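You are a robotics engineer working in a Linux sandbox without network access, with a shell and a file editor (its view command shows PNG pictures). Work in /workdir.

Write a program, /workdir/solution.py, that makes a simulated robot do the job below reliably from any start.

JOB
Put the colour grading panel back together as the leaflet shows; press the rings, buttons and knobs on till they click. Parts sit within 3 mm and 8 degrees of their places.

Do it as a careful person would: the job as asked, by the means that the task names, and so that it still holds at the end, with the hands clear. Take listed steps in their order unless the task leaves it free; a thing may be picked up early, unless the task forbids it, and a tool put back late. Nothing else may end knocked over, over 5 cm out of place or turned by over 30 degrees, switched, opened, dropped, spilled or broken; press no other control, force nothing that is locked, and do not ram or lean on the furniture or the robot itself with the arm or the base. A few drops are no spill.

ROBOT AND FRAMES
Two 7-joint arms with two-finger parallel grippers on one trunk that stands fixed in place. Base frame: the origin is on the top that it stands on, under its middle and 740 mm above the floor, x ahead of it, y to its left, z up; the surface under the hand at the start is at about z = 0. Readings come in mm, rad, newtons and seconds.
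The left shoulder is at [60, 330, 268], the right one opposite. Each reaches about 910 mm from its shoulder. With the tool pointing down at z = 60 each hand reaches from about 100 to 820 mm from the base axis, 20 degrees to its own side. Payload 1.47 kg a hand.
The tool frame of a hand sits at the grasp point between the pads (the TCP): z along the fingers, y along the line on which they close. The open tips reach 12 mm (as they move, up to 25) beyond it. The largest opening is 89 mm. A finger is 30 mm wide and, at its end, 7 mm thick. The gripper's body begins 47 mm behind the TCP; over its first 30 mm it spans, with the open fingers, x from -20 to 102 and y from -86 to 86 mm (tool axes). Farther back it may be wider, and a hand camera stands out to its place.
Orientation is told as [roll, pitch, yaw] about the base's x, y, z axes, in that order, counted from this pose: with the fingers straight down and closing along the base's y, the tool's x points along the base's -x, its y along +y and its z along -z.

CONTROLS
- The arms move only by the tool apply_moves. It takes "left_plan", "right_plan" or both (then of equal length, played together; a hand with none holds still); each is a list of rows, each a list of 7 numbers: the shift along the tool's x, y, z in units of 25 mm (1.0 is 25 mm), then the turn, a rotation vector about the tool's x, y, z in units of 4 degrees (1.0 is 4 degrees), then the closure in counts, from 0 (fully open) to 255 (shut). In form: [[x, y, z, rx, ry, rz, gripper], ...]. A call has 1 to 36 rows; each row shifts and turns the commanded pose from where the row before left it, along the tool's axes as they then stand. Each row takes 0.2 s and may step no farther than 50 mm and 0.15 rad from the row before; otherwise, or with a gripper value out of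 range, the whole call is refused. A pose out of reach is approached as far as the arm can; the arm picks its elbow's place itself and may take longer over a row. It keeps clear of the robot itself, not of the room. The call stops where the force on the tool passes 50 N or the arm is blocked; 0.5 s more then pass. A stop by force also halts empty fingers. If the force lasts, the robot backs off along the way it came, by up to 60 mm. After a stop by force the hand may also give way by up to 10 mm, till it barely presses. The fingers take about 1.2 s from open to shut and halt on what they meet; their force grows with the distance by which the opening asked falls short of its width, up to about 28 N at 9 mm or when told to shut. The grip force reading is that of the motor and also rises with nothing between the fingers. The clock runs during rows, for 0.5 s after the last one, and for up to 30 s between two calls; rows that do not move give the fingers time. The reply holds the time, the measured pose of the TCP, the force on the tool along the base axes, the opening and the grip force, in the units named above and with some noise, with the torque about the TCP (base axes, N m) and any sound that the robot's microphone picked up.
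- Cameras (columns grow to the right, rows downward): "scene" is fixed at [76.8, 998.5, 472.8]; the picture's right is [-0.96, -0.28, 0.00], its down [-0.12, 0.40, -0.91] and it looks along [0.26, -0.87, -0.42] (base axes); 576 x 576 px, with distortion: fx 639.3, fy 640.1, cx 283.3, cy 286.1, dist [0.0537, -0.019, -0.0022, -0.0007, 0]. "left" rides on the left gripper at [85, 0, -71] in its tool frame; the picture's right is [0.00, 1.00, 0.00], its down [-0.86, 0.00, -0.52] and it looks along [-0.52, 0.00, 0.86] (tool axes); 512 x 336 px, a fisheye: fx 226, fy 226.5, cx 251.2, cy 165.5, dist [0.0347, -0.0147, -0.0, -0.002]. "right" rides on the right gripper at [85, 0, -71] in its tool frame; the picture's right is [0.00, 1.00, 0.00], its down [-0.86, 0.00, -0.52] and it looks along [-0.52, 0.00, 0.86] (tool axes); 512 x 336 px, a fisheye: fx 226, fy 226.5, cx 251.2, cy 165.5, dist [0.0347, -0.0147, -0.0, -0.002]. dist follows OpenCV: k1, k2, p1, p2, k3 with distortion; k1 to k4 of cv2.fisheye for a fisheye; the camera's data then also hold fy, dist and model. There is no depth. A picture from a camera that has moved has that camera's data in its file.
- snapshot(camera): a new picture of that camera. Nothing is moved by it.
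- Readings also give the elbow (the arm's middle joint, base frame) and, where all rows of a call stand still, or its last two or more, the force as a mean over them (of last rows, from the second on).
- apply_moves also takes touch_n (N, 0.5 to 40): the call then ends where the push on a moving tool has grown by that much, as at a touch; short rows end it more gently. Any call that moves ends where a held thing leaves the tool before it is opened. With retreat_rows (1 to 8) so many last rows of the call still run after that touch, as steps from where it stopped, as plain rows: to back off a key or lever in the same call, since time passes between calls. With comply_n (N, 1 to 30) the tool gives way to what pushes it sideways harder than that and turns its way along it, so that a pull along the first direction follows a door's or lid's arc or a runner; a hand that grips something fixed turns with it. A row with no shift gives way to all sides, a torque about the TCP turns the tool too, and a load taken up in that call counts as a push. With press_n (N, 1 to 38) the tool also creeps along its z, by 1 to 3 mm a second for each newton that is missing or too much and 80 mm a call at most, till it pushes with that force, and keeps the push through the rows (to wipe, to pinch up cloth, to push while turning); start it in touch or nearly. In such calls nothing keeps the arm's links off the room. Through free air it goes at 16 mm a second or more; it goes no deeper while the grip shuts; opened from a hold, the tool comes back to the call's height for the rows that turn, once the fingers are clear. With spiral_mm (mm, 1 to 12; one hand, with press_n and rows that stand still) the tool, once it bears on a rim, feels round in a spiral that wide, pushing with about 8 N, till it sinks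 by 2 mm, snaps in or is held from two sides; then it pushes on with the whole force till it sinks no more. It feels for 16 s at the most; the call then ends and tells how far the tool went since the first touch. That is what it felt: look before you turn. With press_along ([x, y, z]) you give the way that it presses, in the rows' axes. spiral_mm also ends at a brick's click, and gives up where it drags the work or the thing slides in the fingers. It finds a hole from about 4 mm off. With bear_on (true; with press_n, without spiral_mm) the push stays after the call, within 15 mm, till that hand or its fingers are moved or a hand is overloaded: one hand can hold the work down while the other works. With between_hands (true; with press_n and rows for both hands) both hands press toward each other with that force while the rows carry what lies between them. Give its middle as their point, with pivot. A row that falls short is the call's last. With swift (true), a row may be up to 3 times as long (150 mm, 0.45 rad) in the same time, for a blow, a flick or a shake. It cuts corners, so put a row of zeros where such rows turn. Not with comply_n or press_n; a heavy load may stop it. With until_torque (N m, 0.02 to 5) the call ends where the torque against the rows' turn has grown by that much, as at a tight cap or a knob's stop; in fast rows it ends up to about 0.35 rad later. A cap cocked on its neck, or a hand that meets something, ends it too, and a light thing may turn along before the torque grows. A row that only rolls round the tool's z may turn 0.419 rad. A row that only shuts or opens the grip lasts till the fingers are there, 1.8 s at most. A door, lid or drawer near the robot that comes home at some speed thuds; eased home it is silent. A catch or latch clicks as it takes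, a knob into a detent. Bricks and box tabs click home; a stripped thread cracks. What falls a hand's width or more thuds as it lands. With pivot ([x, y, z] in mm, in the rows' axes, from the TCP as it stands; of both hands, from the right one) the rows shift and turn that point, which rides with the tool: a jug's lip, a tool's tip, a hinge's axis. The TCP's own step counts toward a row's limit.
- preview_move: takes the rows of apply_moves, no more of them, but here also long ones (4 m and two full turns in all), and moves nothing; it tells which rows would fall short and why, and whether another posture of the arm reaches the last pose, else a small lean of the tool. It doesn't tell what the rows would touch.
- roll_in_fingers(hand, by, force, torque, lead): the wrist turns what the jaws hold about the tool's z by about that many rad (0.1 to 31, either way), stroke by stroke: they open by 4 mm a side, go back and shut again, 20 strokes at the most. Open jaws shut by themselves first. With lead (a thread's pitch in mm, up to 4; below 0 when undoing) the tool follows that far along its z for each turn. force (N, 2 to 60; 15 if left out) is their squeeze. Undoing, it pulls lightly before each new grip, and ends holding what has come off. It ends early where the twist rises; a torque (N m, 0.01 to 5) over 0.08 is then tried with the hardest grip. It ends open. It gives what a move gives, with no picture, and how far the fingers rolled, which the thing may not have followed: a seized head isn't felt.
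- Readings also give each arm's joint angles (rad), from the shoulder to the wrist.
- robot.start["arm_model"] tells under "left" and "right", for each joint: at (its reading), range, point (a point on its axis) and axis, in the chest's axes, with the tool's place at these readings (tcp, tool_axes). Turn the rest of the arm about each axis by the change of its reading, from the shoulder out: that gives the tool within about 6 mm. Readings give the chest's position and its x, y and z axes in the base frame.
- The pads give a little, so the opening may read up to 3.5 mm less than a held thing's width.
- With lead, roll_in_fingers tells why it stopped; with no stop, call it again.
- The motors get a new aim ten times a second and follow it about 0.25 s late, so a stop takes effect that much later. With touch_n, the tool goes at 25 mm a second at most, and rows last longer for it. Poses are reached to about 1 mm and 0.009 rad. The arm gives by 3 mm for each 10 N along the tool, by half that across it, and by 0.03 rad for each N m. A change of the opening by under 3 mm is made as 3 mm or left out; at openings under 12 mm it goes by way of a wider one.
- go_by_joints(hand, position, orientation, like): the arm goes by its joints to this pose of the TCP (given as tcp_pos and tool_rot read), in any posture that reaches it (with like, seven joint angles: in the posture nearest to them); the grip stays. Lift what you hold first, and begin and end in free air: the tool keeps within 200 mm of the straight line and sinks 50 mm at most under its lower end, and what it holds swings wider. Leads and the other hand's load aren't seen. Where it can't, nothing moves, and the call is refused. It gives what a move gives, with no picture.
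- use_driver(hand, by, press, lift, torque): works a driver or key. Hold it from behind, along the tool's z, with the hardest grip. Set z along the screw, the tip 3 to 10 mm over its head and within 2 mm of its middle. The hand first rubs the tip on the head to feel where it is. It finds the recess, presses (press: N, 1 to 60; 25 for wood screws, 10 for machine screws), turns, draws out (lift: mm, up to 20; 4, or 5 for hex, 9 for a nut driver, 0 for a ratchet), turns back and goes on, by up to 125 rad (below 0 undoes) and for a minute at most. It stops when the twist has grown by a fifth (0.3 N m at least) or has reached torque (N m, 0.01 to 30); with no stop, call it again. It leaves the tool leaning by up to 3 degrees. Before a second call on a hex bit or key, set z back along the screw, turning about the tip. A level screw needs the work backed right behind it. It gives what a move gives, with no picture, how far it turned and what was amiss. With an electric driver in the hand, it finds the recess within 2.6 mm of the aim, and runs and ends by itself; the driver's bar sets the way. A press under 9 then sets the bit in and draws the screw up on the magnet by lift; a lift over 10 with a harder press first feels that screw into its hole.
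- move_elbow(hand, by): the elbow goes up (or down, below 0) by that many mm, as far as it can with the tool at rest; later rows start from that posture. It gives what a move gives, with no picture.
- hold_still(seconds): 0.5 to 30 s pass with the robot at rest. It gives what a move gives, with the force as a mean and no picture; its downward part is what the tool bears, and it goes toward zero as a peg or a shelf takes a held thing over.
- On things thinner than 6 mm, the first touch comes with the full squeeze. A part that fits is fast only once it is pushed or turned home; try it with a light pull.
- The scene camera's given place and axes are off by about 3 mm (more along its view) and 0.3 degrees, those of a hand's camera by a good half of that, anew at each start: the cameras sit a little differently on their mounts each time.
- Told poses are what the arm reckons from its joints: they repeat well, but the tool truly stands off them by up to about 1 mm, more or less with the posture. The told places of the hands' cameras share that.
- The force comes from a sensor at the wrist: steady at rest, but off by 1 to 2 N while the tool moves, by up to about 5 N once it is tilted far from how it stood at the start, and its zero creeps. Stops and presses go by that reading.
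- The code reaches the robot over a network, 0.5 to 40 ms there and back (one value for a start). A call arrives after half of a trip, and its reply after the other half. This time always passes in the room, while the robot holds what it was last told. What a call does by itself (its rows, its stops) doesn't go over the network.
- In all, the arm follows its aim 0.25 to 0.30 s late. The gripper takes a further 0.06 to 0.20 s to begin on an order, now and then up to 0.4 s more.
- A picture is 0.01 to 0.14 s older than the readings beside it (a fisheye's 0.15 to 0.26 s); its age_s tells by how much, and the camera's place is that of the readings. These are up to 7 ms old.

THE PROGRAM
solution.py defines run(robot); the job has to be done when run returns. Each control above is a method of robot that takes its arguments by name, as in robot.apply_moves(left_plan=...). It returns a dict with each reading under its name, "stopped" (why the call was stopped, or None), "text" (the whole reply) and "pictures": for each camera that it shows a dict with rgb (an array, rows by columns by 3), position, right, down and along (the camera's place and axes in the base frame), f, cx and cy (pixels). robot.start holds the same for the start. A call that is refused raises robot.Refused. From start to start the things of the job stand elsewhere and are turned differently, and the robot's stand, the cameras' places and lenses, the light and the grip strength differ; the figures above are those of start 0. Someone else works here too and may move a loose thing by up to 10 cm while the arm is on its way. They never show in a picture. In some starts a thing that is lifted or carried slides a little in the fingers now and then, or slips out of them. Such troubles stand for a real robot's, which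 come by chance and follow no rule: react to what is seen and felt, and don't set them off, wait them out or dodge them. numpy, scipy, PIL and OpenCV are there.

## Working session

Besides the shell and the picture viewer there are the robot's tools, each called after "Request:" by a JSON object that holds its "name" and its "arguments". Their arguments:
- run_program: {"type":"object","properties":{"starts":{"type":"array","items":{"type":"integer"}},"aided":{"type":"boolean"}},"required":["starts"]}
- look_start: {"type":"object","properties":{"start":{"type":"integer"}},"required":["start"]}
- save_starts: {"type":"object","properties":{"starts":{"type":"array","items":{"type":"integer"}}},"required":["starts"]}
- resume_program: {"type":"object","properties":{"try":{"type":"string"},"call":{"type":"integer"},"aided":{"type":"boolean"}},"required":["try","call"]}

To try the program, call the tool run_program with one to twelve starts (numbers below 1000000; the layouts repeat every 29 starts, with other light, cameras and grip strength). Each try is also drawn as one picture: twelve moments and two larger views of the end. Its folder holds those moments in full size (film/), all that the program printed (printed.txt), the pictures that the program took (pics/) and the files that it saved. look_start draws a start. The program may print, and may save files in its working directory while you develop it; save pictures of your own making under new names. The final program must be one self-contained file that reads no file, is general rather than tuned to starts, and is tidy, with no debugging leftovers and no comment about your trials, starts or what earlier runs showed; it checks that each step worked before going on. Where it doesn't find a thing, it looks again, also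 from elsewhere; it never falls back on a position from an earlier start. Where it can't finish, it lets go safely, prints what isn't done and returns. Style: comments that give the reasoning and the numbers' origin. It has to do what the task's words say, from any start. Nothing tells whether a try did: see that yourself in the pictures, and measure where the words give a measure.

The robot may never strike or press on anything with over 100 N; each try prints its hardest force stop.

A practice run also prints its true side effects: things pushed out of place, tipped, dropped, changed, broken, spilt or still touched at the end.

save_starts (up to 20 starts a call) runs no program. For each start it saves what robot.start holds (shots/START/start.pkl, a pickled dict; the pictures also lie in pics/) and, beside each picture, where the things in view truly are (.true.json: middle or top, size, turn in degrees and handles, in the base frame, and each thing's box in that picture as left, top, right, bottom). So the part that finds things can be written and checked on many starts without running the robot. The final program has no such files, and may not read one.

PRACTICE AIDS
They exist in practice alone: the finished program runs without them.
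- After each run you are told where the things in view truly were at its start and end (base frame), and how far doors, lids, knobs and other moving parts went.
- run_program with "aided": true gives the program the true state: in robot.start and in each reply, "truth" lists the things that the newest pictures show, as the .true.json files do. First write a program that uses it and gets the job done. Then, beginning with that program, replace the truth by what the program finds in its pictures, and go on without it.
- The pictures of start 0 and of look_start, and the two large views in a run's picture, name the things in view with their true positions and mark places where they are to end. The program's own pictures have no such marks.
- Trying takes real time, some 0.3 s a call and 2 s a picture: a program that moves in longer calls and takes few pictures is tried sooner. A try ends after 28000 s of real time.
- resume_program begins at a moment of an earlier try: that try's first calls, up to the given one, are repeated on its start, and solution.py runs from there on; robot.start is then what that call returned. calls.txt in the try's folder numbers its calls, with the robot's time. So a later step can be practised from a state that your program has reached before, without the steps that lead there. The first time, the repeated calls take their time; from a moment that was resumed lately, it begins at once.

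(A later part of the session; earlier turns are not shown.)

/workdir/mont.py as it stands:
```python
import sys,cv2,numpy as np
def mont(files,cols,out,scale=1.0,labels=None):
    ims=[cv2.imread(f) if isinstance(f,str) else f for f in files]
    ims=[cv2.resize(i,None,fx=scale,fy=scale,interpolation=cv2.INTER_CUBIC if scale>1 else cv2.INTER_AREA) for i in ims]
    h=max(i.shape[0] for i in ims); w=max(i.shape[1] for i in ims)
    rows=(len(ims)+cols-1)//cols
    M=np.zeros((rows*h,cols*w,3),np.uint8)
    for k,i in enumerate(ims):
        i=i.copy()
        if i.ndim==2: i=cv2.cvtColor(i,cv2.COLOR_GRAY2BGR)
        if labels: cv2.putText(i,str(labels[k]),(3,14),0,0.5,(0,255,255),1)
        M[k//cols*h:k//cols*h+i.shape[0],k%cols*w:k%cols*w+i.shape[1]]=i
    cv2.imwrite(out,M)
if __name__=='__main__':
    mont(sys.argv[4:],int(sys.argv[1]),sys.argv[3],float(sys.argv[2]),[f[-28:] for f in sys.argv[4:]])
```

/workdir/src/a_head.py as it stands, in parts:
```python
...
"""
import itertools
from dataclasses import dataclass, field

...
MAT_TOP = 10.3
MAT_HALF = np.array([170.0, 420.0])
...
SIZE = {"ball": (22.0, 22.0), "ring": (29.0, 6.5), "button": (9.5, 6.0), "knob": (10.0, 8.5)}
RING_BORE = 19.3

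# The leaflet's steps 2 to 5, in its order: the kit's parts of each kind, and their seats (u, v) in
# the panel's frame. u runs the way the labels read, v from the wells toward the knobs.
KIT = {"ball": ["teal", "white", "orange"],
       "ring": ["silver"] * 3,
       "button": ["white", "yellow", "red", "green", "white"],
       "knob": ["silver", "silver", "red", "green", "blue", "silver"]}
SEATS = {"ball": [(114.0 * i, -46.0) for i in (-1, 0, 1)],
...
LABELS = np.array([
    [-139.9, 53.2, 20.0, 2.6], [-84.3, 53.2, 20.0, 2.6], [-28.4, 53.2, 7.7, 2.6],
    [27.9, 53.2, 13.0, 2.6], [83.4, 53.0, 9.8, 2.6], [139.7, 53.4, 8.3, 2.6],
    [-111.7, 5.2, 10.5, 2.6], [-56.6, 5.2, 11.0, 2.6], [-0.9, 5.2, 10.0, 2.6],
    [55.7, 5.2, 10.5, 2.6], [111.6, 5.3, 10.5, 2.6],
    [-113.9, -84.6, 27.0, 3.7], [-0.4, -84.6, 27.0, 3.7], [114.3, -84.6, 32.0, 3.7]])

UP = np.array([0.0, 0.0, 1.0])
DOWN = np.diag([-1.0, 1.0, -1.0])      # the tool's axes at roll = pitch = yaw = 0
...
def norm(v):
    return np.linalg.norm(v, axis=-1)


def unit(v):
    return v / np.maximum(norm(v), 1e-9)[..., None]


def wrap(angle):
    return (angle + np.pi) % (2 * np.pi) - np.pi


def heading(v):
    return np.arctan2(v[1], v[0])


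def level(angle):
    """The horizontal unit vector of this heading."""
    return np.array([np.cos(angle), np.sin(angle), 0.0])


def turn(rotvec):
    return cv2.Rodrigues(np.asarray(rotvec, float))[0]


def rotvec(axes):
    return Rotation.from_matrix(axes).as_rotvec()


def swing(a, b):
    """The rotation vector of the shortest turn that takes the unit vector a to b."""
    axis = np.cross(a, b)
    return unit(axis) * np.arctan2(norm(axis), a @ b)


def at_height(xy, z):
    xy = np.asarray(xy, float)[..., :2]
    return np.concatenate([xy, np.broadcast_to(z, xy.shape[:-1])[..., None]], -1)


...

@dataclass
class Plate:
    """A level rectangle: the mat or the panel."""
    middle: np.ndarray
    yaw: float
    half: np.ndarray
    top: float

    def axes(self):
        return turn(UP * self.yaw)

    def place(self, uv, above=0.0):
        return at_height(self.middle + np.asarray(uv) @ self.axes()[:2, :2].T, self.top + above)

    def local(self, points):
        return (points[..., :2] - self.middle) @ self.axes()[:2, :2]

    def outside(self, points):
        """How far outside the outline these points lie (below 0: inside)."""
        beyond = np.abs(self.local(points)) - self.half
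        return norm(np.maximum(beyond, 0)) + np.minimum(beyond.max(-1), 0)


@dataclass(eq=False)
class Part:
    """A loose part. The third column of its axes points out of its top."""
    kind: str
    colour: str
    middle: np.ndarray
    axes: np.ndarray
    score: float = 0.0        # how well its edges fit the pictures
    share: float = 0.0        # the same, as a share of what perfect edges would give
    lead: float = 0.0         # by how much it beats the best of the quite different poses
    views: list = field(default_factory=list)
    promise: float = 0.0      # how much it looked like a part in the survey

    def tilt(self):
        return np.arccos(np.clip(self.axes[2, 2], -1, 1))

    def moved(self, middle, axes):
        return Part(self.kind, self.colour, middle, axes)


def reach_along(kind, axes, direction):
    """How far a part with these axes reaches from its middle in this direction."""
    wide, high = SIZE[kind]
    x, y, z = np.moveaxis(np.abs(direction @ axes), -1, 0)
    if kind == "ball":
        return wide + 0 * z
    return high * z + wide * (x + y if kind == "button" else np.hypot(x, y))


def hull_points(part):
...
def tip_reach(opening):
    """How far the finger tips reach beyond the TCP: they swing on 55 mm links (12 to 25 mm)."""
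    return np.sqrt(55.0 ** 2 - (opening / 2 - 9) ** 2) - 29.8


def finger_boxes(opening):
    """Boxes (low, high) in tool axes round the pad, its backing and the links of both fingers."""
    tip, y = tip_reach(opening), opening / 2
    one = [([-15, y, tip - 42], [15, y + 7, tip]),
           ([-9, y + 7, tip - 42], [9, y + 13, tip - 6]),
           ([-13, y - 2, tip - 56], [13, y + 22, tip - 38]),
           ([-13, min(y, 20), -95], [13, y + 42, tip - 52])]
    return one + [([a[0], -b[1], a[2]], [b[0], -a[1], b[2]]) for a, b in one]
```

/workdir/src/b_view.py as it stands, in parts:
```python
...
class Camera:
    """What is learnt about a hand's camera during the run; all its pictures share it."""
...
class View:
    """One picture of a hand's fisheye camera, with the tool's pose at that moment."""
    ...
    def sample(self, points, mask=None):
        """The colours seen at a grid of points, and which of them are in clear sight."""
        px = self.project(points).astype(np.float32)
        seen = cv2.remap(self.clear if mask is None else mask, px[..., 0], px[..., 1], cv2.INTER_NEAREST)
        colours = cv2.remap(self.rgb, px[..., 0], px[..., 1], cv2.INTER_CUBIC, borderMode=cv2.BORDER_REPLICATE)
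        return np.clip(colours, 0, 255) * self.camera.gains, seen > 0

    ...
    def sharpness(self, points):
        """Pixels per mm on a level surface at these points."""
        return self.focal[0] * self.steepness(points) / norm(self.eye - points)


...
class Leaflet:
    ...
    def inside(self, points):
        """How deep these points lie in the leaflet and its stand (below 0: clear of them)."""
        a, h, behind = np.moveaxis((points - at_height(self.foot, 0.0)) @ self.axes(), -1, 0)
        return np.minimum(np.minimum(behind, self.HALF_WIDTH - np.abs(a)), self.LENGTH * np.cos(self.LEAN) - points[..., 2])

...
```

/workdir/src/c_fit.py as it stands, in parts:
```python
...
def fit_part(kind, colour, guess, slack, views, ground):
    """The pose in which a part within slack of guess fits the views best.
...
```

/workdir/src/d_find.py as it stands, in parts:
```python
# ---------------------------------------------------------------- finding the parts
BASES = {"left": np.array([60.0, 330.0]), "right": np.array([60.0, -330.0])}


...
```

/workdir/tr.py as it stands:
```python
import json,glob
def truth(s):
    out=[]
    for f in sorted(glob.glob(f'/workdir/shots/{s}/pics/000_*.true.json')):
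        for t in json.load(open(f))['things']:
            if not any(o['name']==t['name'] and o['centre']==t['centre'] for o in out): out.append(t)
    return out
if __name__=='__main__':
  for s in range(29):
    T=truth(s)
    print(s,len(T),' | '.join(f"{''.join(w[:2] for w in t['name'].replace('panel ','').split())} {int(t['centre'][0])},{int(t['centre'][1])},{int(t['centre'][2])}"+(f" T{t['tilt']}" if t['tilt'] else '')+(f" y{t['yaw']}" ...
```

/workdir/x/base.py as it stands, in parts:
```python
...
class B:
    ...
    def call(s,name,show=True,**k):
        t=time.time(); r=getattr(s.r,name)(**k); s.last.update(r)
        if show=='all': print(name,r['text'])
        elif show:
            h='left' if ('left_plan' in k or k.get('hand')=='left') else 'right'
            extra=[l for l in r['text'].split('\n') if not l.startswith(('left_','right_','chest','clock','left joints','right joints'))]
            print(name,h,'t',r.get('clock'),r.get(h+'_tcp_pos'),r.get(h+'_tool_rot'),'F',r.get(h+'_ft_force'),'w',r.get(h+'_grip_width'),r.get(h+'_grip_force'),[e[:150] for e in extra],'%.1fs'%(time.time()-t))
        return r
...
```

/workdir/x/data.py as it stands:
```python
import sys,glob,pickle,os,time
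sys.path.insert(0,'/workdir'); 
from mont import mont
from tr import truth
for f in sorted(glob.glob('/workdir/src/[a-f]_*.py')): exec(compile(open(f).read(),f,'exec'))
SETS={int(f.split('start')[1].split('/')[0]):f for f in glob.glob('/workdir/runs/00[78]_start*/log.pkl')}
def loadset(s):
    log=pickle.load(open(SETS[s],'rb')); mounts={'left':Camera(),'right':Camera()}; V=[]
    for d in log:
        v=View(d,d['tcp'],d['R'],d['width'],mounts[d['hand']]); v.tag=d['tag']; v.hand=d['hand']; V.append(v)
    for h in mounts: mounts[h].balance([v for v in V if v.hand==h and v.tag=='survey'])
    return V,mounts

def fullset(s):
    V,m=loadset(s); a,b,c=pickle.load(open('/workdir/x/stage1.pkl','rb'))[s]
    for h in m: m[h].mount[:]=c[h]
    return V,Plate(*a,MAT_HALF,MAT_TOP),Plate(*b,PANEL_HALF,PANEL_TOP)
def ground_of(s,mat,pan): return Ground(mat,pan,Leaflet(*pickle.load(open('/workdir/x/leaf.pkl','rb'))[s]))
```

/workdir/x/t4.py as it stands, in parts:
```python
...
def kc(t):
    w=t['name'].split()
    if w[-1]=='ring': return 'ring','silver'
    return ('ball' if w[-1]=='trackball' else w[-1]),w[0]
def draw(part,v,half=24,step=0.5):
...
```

```bash
cd /workdir && python3 - <<'E'
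p='/workdir/src/a_head.py'; s=open(p).read()
s=s.replace("import itertools\n","import heapq\nimport itertools\n")
s=s.replace('''@dataclass
class Plate:''','''@dataclass
class Pose:
    """Where the tool is: its TCP and its axes (columns)."""
    point: np.ndarray
    axes: np.ndarray

    def shifted(self, by):
        return Pose(self.point + by, self.axes)

    def back(self, mm):
        """The same, drawn back along the fingers."""
        return self.shifted(-mm * self.axes[:, 2])

    def place(self, local):
        return self.point + local @ self.axes.T

    def holds(self, part):
        """This part, in the tool's frame."""
        return part.moved((part.middle - self.point) @ self.axes, self.axes.T @ part.axes)

    def carries(self, held):
        """A part given in the tool's frame, in the base frame."""
        return held.moved(self.place(held.middle), self.axes @ held.axes)


def attitude(yaw, lean=np.zeros(3)):
    """The tool's axes when turned by yaw and then leant by a level rotation vector.
    At yaw 0 the camera is on the tool's side toward -x."""
    return turn(lean) @ turn(UP * yaw) @ DOWN


def yaw_and_lean(axes):
    lean = swing(-UP, axes[:, 2])
    return heading(-(turn(-lean) @ axes)[:, 0]), lean


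@dataclass
class Plate:''')
s=s.replace('''        return Part(self.kind, self.colour, middle, axes)
''','''        return Part(self.kind, self.colour, middle, axes)

    def distance(self, points):
        """How far these points are from the part (below 0: inside)."""
        wide, high = SIZE[self.kind]
        q = np.abs((points - self.middle) @ self.axes)
        if self.kind == "ball":
            return norm(q) - wide
        across = q[..., :2] if self.kind == "button" else norm(q[..., :2])[..., None]
        return beyond(np.concatenate([across - wide, q[..., 2:] - high], -1))
''')
s=s.replace('''        beyond = np.abs(self.local(points)) - self.half
        return norm(np.maximum(beyond, 0)) + np.minimum(beyond.max(-1), 0)
''','''        return beyond(np.abs(self.local(points)) - self.half)

    def distance(self, points):
        return beyond(np.stack([self.outside(points), points[..., 2] - self.top], -1))
''')
s=s.replace('''@dataclass
class Pose:''','''def beyond(excess):
    """The signed distance to a box, from how far a point exceeds it along each of its axes."""
    return norm(np.maximum(excess, 0)) + np.minimum(excess.max(-1), 0)


@dataclass
class Pose:''')
s=s.replace('''    return one + [([a[0], -b[1], a[2]], [b[0], -a[1], b[2]]) for a, b in one]
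''','''    return one + [([a[0], -b[1], a[2]], [b[0], -a[1], b[2]]) for a, b in one]


def box_points(low, high, spacing):
    counts = np.ceil(np.subtract(high, low) / spacing).astype(int) + 1
    return np.array(list(itertools.product(*(np.linspace(*side) for side in zip(low, high, counts)))))


CAMERA = np.array([85.0, 0.0, -71.0])
WRIST = 270.0      # from the TCP back to the wrist's joints
# The gripper's body, the boxes of the camera and the cable on it, and the arm up to the wrist.
BODY = np.vstack([box_points([-20, -55, -77], [21, 55, -47], 30), box_points([75, -22, -95], [108, 22, -64], 22),
                  box_points([30, -15, -125], [75, 15, -80], 45), box_points([-62, -25, -117], [-45, 25, -80], 25),
                  [level(a) * (41 if z > -150 else 55) + UP * z
                   for a in np.arange(12) * np.pi / 6 for z in (-77, -120, -170, -220, -WRIST)]])


@functools.lru_cache(maxsize=None)
def gripper_points(opening):
    """Points all over the gripper, in tool axes; close together where the fingers come near things."""
    return np.vstack([BODY] + [box_points(low, high, spacing) for (low, high), spacing
                               in zip(finger_boxes(opening), [(5, 7, 11), (9, 7, 12), 26, 45] * 2)])
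''')
s=s.replace("import heapq\n","import functools\nimport heapq\n")
open(p,'w').write(s)
p='/workdir/src/d_find.py'; s=open(p).read()
s=s.replace('BASES = {"left": np.array([60.0, 330.0]), "right": np.array([60.0, -330.0])}\n','')
open(p,'w').write(s)
p='/workdir/src/a_head.py'; s=open(p).read()
s=s.replace("UP = np.array([0.0, 0.0, 1.0])",'BASES = {"left": np.array([60.0, 330.0]), "right": np.array([60.0, -330.0])}\nUP = np.array([0.0, 0.0, 1.0])')
open(p,'w').write(s)
E
cat > src/e_hand.py <<'E'
# ---------------------------------------------------------------- moving a hand
OPEN = 89.0


class Trouble(Exception):
    """A step didn't work out; the job looks again and tries anew."""


class Hand:
    def __init__(self, robot, name):
        self.robot, self.name, self.base = robot, name, BASES[name]
        self.side = np.sign(self.base[1])
        self.camera = Camera()
        self.closure = 0
        self.held = None       # the part between the fingers, in the tool's frame
        self.parked = False
        self.read(robot.start)
        # Rows count from the commanded pose, which is never told, so it is tracked here.
        self.aim = self.pose

    def read(self, reply):
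        axes = Rotation.from_euler("xyz", reply[self.name + "_tool_rot"]).as_matrix() @ DOWN
        self.pose = Pose(np.array(reply[self.name + "_tcp_pos"], float), axes)
        self.opening = float(reply[self.name + "_grip_width"])
        self.joints = reply[self.name + "_joint angles"]

    def radius(self, point):
        return norm(point[..., :2] - self.base)

    def outward(self, pose):
        """The yaw at which the camera is on the side away from the arm's base."""
        return heading(pose.back(WRIST).point[:2] - self.base) + np.pi

    def twist(self, pose):
        """How far the last joint is turned from its middle in this pose, about."""
        return wrap(yaw_and_lean(pose.axes)[0] - self.outward(pose))

    def strain(self, pose):
        """A cost for poses near the arm's limits, None beyond them. The wrist comes no nearer to
        the base's axis than 205 mm and no farther from the shoulder than 725; the last joint
        turns 3.05 rad either way. The robot's preview has the last word."""
        wrist = pose.back(WRIST).point
        near, far, twist = self.radius(wrist), norm(wrist - at_height(self.base, 268.0)), abs(self.twist(pose))
        if near < 200 or far > 705 or twist > 2.6:
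            return None
        return max(230 - near, 0) / 15 + max(far - 660, 0) / 30 + 2 * max(twist - 1.7, 0)

    def turning(self, pose):
        """How far the last joint has to turn to get to this pose."""
        return abs(self.twist(pose) - self.side * self.joints[6])

    def sweep(self, start, end):
        """Poses from start to end. The last joint turns the way that keeps it off its ends, and
        the wrist goes round the arm's base instead of across it."""
        (yaw0, lean0), (yaw1, lean1) = yaw_and_lean(start.axes), yaw_and_lean(end.axes)
        felt = self.outward(start) + self.side * self.joints[6]
        yaw0 = felt + wrap(yaw0 - felt)
        yaw1 = self.outward(start) + wrap(self.outward(end) - self.outward(start)) + self.twist(end)
        near0, near1 = (self.radius(pose.back(WRIST).point) for pose in (start, end))
        count = int(max(norm(end.point - start.point) / 42, (abs(yaw1 - yaw0) + norm(lean1 - lean0)) / 0.145)) + 1
        poses = []
        for t in np.arange(1, count + 1) / count:
            pose = Pose(start.point + (end.point - start.point) * t,
                        attitude(yaw0 + (yaw1 - yaw0) * t, lean0 + (lean1 - lean0) * t))
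            spoke = pose.back(WRIST).point[:2] - self.base
            lack = min(235, near0 + (near1 - near0) * t) - norm(spoke)
            poses.append(pose.shifted(at_height(unit(spoke) * max(lack, 0), 0.0)))
        return poses

    def rows(self, poses, stride):
        """Rows through these poses, none longer than stride mm (None: one row to each pose)."""
        rows, last = [], self.aim
        for pose in poses:
            shift, spin = pose.point - last.point, rotvec(last.axes.T @ pose.axes)
            count = int(max(norm(shift) / stride, norm(spin) / 0.149)) + 1 if stride else 1
            for i in range(count):
                step = shift @ last.axes @ turn(spin * i / count)
                rows.append([*map(float, np.r_[step / 25, np.degrees(spin) / 4] / count), self.closure])
            last = pose
        return rows

    def still(self, count=1):
        return [[0.0] * 6 + [self.closure]] * count

    def can_follow(self, poses):
        thinned = poses[::-(len(poses) // 36 + 1)][::-1]
        try:
            reply = self.robot.preview_move(**{self.name + "_plan": self.rows(thinned, None)})
        except self.robot.Refused:
            return False
        return "short" not in reply["text"]

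    def play(self, rows, **options):
        """One call. Unless told otherwise, the commanded pose is then taken to be the measured one."""
        self.parked = False
        reply = self.robot.apply_moves(**{self.name + "_plan": rows}, **options)
        self.read(reply)
        self.aim = self.pose
        if self.held and (self.opening < 6 or "left the tool" in str(reply["stopped"])):
            raise Trouble(f"the {self.held.colour} {self.held.kind} has left the fingers")
        return reply

    def arrive(self, goal):
        """Readings scatter by 0.3 mm round the commanded pose: the mean of both is the best guess."""
        miss, spin = self.pose.point - goal.point, rotvec(goal.axes.T @ self.pose.axes)
        if norm(miss) < 1.2 and norm(spin) < 0.015:
            self.aim = Pose(goal.point + miss / 2, goal.axes @ turn(spin / 2))
        return norm(miss) < 4 and norm(spin) < 0.05

    def move(self, poses, exact=True):
        """Through free air. The still row at the end lets the arm and the camera catch up."""
        rows = self.rows(poses, 45) + self.still()
        for first in range(0, len(rows), 36):
            stopped = self.play(rows[first:first + 36])["stopped"]
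            if stopped:
                raise Trouble(f"the {self.name} hand was stopped: {stopped}")
        if not self.arrive(poses[-1]) and exact:
            raise Trouble(f"the {self.name} hand fell short of its goal")

    def feel(self, goal, newtons=4.5, stride=4.0):
        """Creeps to the goal; True if it touched something on the way. The force reading is off by
        up to 2 N while the tool moves, so a touch counts from twice that."""
        stride = max(stride, norm(goal.point - self.aim.point) / 35)
        if self.play(self.rows([goal], stride), touch_n=newtons)["stopped"]:
            return True
        self.arrive(goal)
        return False

    def press(self, newtons, spiral=None):
        """Pushes down until this force is reached; True if something clicked. With spiral (mm), it
        first feels round for the way in."""
        if spiral:
            reply = self.play(self.still(2), press_n=newtons, spiral_mm=spiral)
        else:
            # The arm gives by 0.3 mm a newton and a stop comes 0.25 s late: at 1 mm a row the
            # force overshoots by 4 N at the most. The last row takes the load off at once.
            give = 0.3 * newtons
            rows = [[0.0, 0.0, 1 / 25, 0.0, 0.0, 0.0, self.closure]] * int(give + 8)
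            reply = self.play(rows + [[0.0, 0.0, -(give + 1) / 25, 0.0, 0.0, 0.0, self.closure]],
                              touch_n=newtons, retreat_rows=1)
        return any(sound in reply["text"].partition("heard:")[2] for sound in ("snap", "click"))

    def want_opening(self, mm):
        """The fingers go there with the next move. A count closes them by 0.352 mm."""
        self.closure = int(np.clip(round((89.3 - mm) / 0.352), 0, 255))

    def set_opening(self, mm):
        aim = self.aim
        self.want_opening(mm)
        self.play(self.still())
        self.arrive(aim)

    def look(self):
        picture = self.robot.snapshot(camera=self.name)["pictures"][self.name]
        return View(picture, self.pose.point, self.pose.axes, self.opening, self.camera)


E
cat > src/f_plan.py <<'E'
# ---------------------------------------------------------------- planning
PALE_GAP = 12.0
# The tool can pitch 62 degrees with its camera on the high side before its cable box meets the
# mat, and 25 the other way before the camera does.
PITCHES = np.radians([-25.0, 62.0])


@dataclass
class Seat:
    kind: str
    colour: str
    uv: tuple
    filled: bool = False

    def part(self, panel):
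        """The part as it sits here, clicked home."""
        return Part(self.kind, self.colour, at_height(panel.place(self.uv), SEATED[self.kind]), panel.axes())


class Room(Ground):
    """The ground and all that stands on it."""

    def __init__(self, mat, panel, leaflet, seats):
        super().__init__(mat, panel, leaflet)
        self.seats = seats
        self.loose = []        # parts, and spots that may be parts
        self.stands = []       # where the balls' low brass stands are, or may be

    def seated(self):
        return [seat.part(self.panel) for seat in self.seats if seat.filled]

    def posts(self):
        """Upright cylinders (place, radius, top): the arms' feet, the trunk, and the bare seats."""
        posts = [(base, *shape) for base in BASES.values() for shape in ((65, 16), (54, 330))]
        posts += [(np.zeros(2), 54, 600), (np.array([55.0, 0]), 42, 115)]
        posts += [(point[:2], 17, MAT_TOP + 5) for point in self.stands]
        return posts + [(self.panel.place(seat.uv)[:2], *POSTS[seat.kind]) for seat in self.seats if seat.kind in POSTS]

    def clearance(self, points, without=None):
        """The least distance from these points to anything, less how far its place may be off."""
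        gaps = [points[:, 2], self.mat.distance(points), self.panel.distance(points) - 1,
                -self.leaflet.inside(points) - 3]
        low, high = points.min(0) - 60, points.max(0) + 60
        for place, radius, top in self.posts():
            if (low[:2] - radius < place).all() and (place < high[:2] + radius).all() and low[2] < top:
                gaps.append(beyond(np.stack([norm(points[:, :2] - place) - radius, points[:, 2] - top], -1)) - 1)
        gaps += [part.distance(points) - 2 for part in self.loose + self.seated()
                 if part is not without and (low < part.middle).all() and (part.middle < high).all()]
        return np.min(gaps)

    def route(self, hand, goal, opening):
        """A way from where the hand is: straight up, across at the lowest height that clears
        everything by 15 mm, and straight down. None if there is no such way."""
        shape = np.vstack([gripper_points(round(w)) for w in (opening, hand.opening)]
                          + ([hull_points(hand.held)] if hand.held else []))
        start = hand.aim
        across = hand.sweep(start, goal)
        if len(across) == 1 and norm((goal.point - start.point)[:2]) < 5:
            return across
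        for floor in range(60, 270, 15):
            ends = [pose.shifted(UP * max(floor - pose.place(shape)[:, 2].min(), 0)) for pose in (start, goal)]
            across = hand.sweep(*ends)
            # Where an end itself is tight, as beside an arm's base, rising doesn't help.
            wanted = min([15] + [self.clearance(pose.shifted(UP * 60).place(shape)) - 4 for pose in ends])
            if all(self.clearance(pose.place(shape)) > wanted for pose in [ends[0]] + across):
                return ([ends[0]] if ends[0].point[2] > start.point[2] else []) + across + (
                    [goal] if ends[1].point[2] > goal.point[2] else [])
        return None


def cheapest(options, surcharge):
    """Yields the options, given as (cost, item), by rising cost. surcharge(item) adds to a cost, or
    rules the item out with None; it is slow, so it is asked only for those that come up."""
    heap = [(cost, i, False) for i, (cost, _) in enumerate(options)]
    heapq.heapify(heap)
    while heap:
        cost, i, final = heapq.heappop(heap)
        if final:
            yield options[i][1]
        elif (extra := surcharge(options[i][1])) is not None:
            heapq.heappush(heap, (cost + extra, i, True))


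def tightness(gap):
    """The cost of passing this close to something."""
    return None if gap < 0.5 else 9 * np.exp(-gap / 1.5)


def viewpoints(hand, room, target, offset, height):
    """Poses from which the camera sees the target from about offset beside straight above it."""
    outward = at_height(unit(target[:2] - hand.base), 0.0)
    yaw_now = yaw_and_lean(hand.aim.axes)[0]
    options = []
    for shift, turned, lean in itertools.product((0, -40, 25, 50, 80, 120, 160), range(12), (0, 0.25)):
        axes = attitude(yaw_now + turned * np.pi / 6, np.cross(UP, outward) * lean)
        pose = Pose(at_height(target + offset + outward * shift - axes @ CAMERA, height + 50 * lean), axes)
        # The camera sees from straight down to 52 degrees toward the fingers, which stand in
        # the way at the sides from 28 degrees on.
        x, y, z = (target - pose.place(CAMERA)) @ axes
        ahead, aside = np.degrees(np.arctan2([-x, abs(y)], z))
        strain = hand.strain(pose)
        if strain is not None and -1 < ahead < 50 and aside < (42 if ahead < 22 else 10):
            options.append((strain + abs(shift) / 25 + 0.7 * hand.turning(pose) + 2 * lean, pose))
    return cheapest(options, lambda pose: tightness(room.clearance(pose.place(gripper_points(OPEN))) - 6))


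@dataclass
class Grasp:
    pose: Pose
    width: float       # of the part, between the pads
    opening: float     # of the fingers on the way in
    direct: bool       # the part then sits in the fingers as it has to for its seat


def pinches(part, hand):
    """The ways to pinch a part: the closing direction, the width, and where the pads bear (points
    from the part's middle, all in the base frame)."""
    wide, high = SIZE[part.kind]
    x, y, z = part.axes.T
    spread = np.array(list(itertools.product(np.linspace(-0.8, 0.8, 5), repeat=2)))
    found = []
    if part.kind == "button":
        faces = [(x, wide, y * wide, z * high), (y, wide, x * wide, z * high), (z, high, x * wide, y * wide)]
    else:
        faces = [(z, high, x * wide * 0.8, y * wide * 0.8)] if part.kind == "knob" else []
        # A round part is borne along a line, a ball at a point; the pad has to reach 2.5 mm past them.
        first = unit(np.cross(z, UP)) if abs(z[2]) < 0.999 else level(yaw_and_lean(hand.aim.axes)[0] + np.pi / 2)
        for angle in np.arange(12) * np.pi / 12:
            across = turn(z * angle) @ first
            faces.append((across, wide, np.cross(z, across) * 3, z * (3 if part.kind == "ball" else high)))
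    for across, half, one, other in faces:
        if abs(across[2]) < 0.55:
            found += [(across * sign, 2 * half, spread @ [one, other]) for sign in (1, -1)]
    return found


def setting_down(held):
    """How to pitch the tool to set a held part down as near upright as may be. Returns the pitch,
    the angle by which the part then has to tip over by itself, and how many more grasps it needs
    before it stands upright."""
    top = held.axes[:, 2]
    if held.kind == "ball":
        return 0.0, 0.0, 0
    if abs(top[1]) > 0.7:
        # Held by its top and bottom, it stays on its side; a button has to come down on a face.
        side = held.axes[:, 0]
        return (wrap(4 * np.arctan2(side[0], -side[2])) / 4 * (held.kind == "button")).clip(*PITCHES), 0.0, 1
    upright = np.arctan2(top[0], -top[2])
    # Upright, a knob or a button falls back from up to 50 degrees; on its side, a button from 32.
    for wanted, most, more in ((upright, 0.62, 0), (wrap(upright - np.pi / 2), 0.42, 1), (wrap(upright + np.pi / 2), 0.42, 1)):
        pitch = np.clip(wanted, *PITCHES)
        if abs(wanted - pitch) < most:
            return pitch, abs(wanted - pitch), more
    return 0.0, 0.0, 3


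def pitched(yaw, pitch):
    return attitude(yaw) @ turn([0, pitch, 0])


def lowest(points, axes):
    """How far below the TCP the lowest of these points (tool frame) is."""
    return -(points @ axes[2]).min()


def grasps(hand, room, part, reaches_seat, failed):
    """The ways for this hand to take a part, the best first. failed holds grasps not to repeat."""
    options = []
    standing = part.tilt() < 0.02
    for across, width, bearing in pinches(part, hand):
        down = unit(-UP + across * across[2])
        for pitch in np.radians([0, -10, 10, -20, 20, -28, 30, 45]):
            along = turn(across * pitch) @ down
            axes = np.column_stack([np.cross(across, along), across, along])
            centred = Pose(part.middle - along * tip_reach(width), axes)
            strain = hand.strain(centred)
            if strain is None:
                continue
            held = centred.holds(part)
            down_pitch, tipping, more = setting_down(held)
            down_axes = pitched(0, down_pitch)
            cost = (strain + 0.5 * hand.turning(centred) + 3 * np.arccos(min(-along[2], 1))
                    + 6 * sum(np.trace(axes.T @ grasp.pose.axes) > 2.9 for grasp in failed))
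            on_pad = bearing @ axes
            # depth: how far the tips reach past the part's middle. shift: of that middle, across the pads.
            for depth, shift in itertools.product((-2.0, 0.5, GRIP_DEPTH[part.kind], 5.0, 7.0), (0, -5, 5, -9, 9)):
                share = np.mean((np.abs(on_pad[:, 0] + shift) < 14) & (on_pad[:, 2] < depth - 0.5))
                if share < (0.99 if part.kind == "ball" else 0.4):
                    continue
                direct = (reaches_seat and depth == GRIP_DEPTH[part.kind] and abs(shift) < 6
                          and (part.kind == "ball" or (standing and pitch == 0)))
                price = cost + 3 * (1 - share) + abs(shift) / 9
                if not direct:
                    # The fall that is left when the pads' corners are down at the mat.
                    fall = lowest(np.array([[x - shift, 0, depth] for x in (-15, 15)]), down_axes) + 1.5
                    fall -= reach_along(part.kind, held.axes, down_axes[2])
                    price += 12 * (1 + more) + 5 * tipping + 0.7 * max(fall, 0) + abs(down_pitch)
                pose = centred.shifted(along * depth - axes[:, 0] * shift)
                options += [(price + extra, Grasp(pose, width, width + gap, direct)) for gap, extra in ((13, 0), (7, 2))]

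    def surcharge(grasp):
        # The tips swing forward as they close.
        shape = np.vstack([gripper_points(round(w)) for w in (grasp.opening, grasp.width)])
        return tightness(min(room.clearance(grasp.pose.place(shape), part),
                             room.clearance(grasp.pose.back(HOVER).place(shape), part)))

    return cheapest(options, surcharge)


def free_spots(hand, room, taker, goal):
    """Poses in which the hand sets what it holds down on the mat, with room all round and within easy
    reach of taker, on the way to goal. The best come first."""
    pitch = setting_down(hand.held)[0]
    shape = np.vstack([gripper_points(round(hand.opening + gap)) for gap in (0, 14)])
    size = SIZE[hand.held.kind][0]
    outline = np.vstack([level(a) * (size + 32) + UP * 14 for a in np.arange(16) * np.pi / 8])
    options = []
    for uv in box_points(size + 25 - MAT_HALF, MAT_HALF - size - 25, 22):
        spot = room.mat.place(uv)
        free = min([room.panel.outside(spot)] + [norm((p.middle - spot)[:2]) - SIZE[p.kind][0] for p in room.loose]
                   + [norm((point - spot)[:2]) - 5 for point in room.stands]) - size
        if free < 22 or not all(240 < h.radius(spot) < 640 for h in (hand, taker)):
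            continue
        cost = max(55 - free, 0) / 8 + (norm(spot - hand.pose.point) + norm(spot - goal)) / 300
        for yaw in np.arange(12) * np.pi / 6:
            axes = pitched(yaw, pitch)
            height = max(lowest(hull_points(hand.held), axes), lowest(shape, axes) + 1.5)
            pose = Pose(at_height(spot - axes @ hand.held.middle, MAT_TOP + height), axes)
            strain = hand.strain(pose)
            if strain is not None:
                options.append((cost + strain + 0.7 * hand.turning(pose), pose))
    return cheapest(options, lambda pose: tightness(room.clearance(pose.shifted(UP * 6).place(shape))))


def seatings(hand, room, seat):
    """Poses in which the held part is home on its seat, the best first: those with the camera over
    the panel's labels."""
    goal = seat.part(room.panel)
    yaw_now = yaw_and_lean(hand.aim.axes)[0]
    yaws = room.panel.yaw + np.arange(4) * np.pi / 2 if seat.kind == "button" else yaw_now + np.arange(18) * np.pi / 9
    labels = room.panel.place(LABELS[:, :2])
    options = []
    for axes in map(attitude, yaws):
        pose = Pose(goal.middle - axes @ hand.held.middle, axes)
        x, y, _ = ((labels - pose.point) @ axes).T
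        in_sight = np.sum((x > 12) & (x < 95) & (np.abs(y) < 115))
        strain = hand.strain(pose)
        if strain is not None:
            options.append((strain + 0.5 * hand.turning(pose) + 8 / (1 + in_sight), pose))
    return cheapest(options, lambda pose: tightness(-room.leaflet.inside(pose.place(BODY)).max() - 6))


E
python3 - <<'E'
p='/workdir/src/f_plan.py'; s=open(p).read()
s=s.replace("PALE_GAP = 12.0\n","HOVER = 45.0      # how far before a grasp the hand stops to look\n")
s=s.replace("    outline = np.vstack([level(a) * (size + 32) + UP * 14 for a in np.arange(16) * np.pi / 8])\n","")
open(p,'w').write(s)
p='/workdir/src/a_head.py'; s=open(p).read()
s=s.replace("RING_BORE = 19.3\n",'''RING_BORE = 19.3
# The height of a part's middle when it is home. Before the click it rests 1.5 mm higher.
SEATED = {"ball": 42.0, "ring": 50.8, "button": 50.6, "knob": 52.8}
# Radius and top of what takes it: the collar round a well, a square stem, a shaft.
POSTS = {"ring": (25.5, 50.3), "button": (5.7, 51.0), "knob": (3.0, 55.0)}
# How far the finger tips reach past its middle: far enough to hold it, and still clear of the panel.
GRIP_DEPTH = {"ball": 4.5, "ring": 2.5, "button": 2.5, "knob": 3.0}
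''')
open(p,'w').write(s)
E
python3 - <<'E'
exec(open('/workdir/x/data.py').read())
print(pitched(np.pi,0.5).round(2), gripper_points(20).shape)
print(yaw_and_lean(attitude(1.0,np.array([0.2,0.1,0]))))
E
```

```text
[[ 0.88 -0.    0.48]
 [-0.   -1.   -0.  ]
 [ 0.48  0.   -0.88]] (371, 3)
(np.float64(0.9999999999999998), array([ 0.2,  0.1, -0. ]))
```

```bash
cd /workdir && cat >> src/d_find.py <<'E'
def end_contrast(part, views):
    """Of the view that faces an end of the part best: how squarely it does, which end it is (1 top,
    -1 bottom, as the fit has it), and the brightness at that end's middle over that round it."""
    best = (0.0, 1, 1.0)
    for view in views:
        facing = unit(view.eye - part.middle) @ part.axes[:, 2]
        end = 1 if facing > 0 else -1
        rings = np.array([[level(a) * r for a in np.arange(12) * np.pi / 6] for r in (0.6, 1.4, 6.5, 7.3)])
        colours, seen = view.sample(part.middle + (rings + UP * end * SIZE[part.kind][1]) @ part.axes.T)
        grey = colours.mean(-1)
        if seen.all() and abs(facing) * view.sharpness(part.middle) > best[0]:
            best = (abs(facing) * view.sharpness(part.middle), end, (grey[:2].mean() + 5) / (np.median(grey[2:]) + 5))
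    return best


E
cat > x/t9.py <<'E'
__name__='x'; exec(open('/workdir/x/t4.py').read())
res={}; ims=[]; lab=[]
for s in sorted(SETS):
    V,mat,pan=fullset(s); G=ground_of(s,mat,pan); groups={}
    for v in V:
        if isinstance(v.tag,dict): groups.setdefault(str(v.tag['centre']),[]).append(v)
    for vs in groups.values():
        t=vs[0].tag; kind,colour=kc(t); c=np.array(t['centre'],float)
        if kind not in('knob','button'): continue
        p=fit_part(kind,colour,c,7,vs,G)
        for v in vs:
            f,e,r=end_contrast(p,[v])
            if t['tilt'] in (90,180):
                if f>0.25: ims.append(draw(p,v,18,0.3)); lab.append(f'{f:.2f} {e} {r:.2f}')
            else: res.setdefault((kind,colour),[]).append(r)
for k,v in res.items(): print(k,np.percentile(v,[0,10,50,90,100]).round(2))
mont(ims,10,'v/a.png',1.1,lab)
E
python3 x/t9.py
```

```text
('knob', 'silver') [0.97 0.99 1.01 1.04 1.06]
('button', 'white') [0.25 0.25 0.29 0.33 0.48]
('button', 'red') [1.6  1.73 2.07 2.19 2.22]
('button', 'yellow') [0.35 0.36 0.38 0.43 0.51]
('knob', 'green') [0.98 0.99 1.01 1.02 1.04]
```

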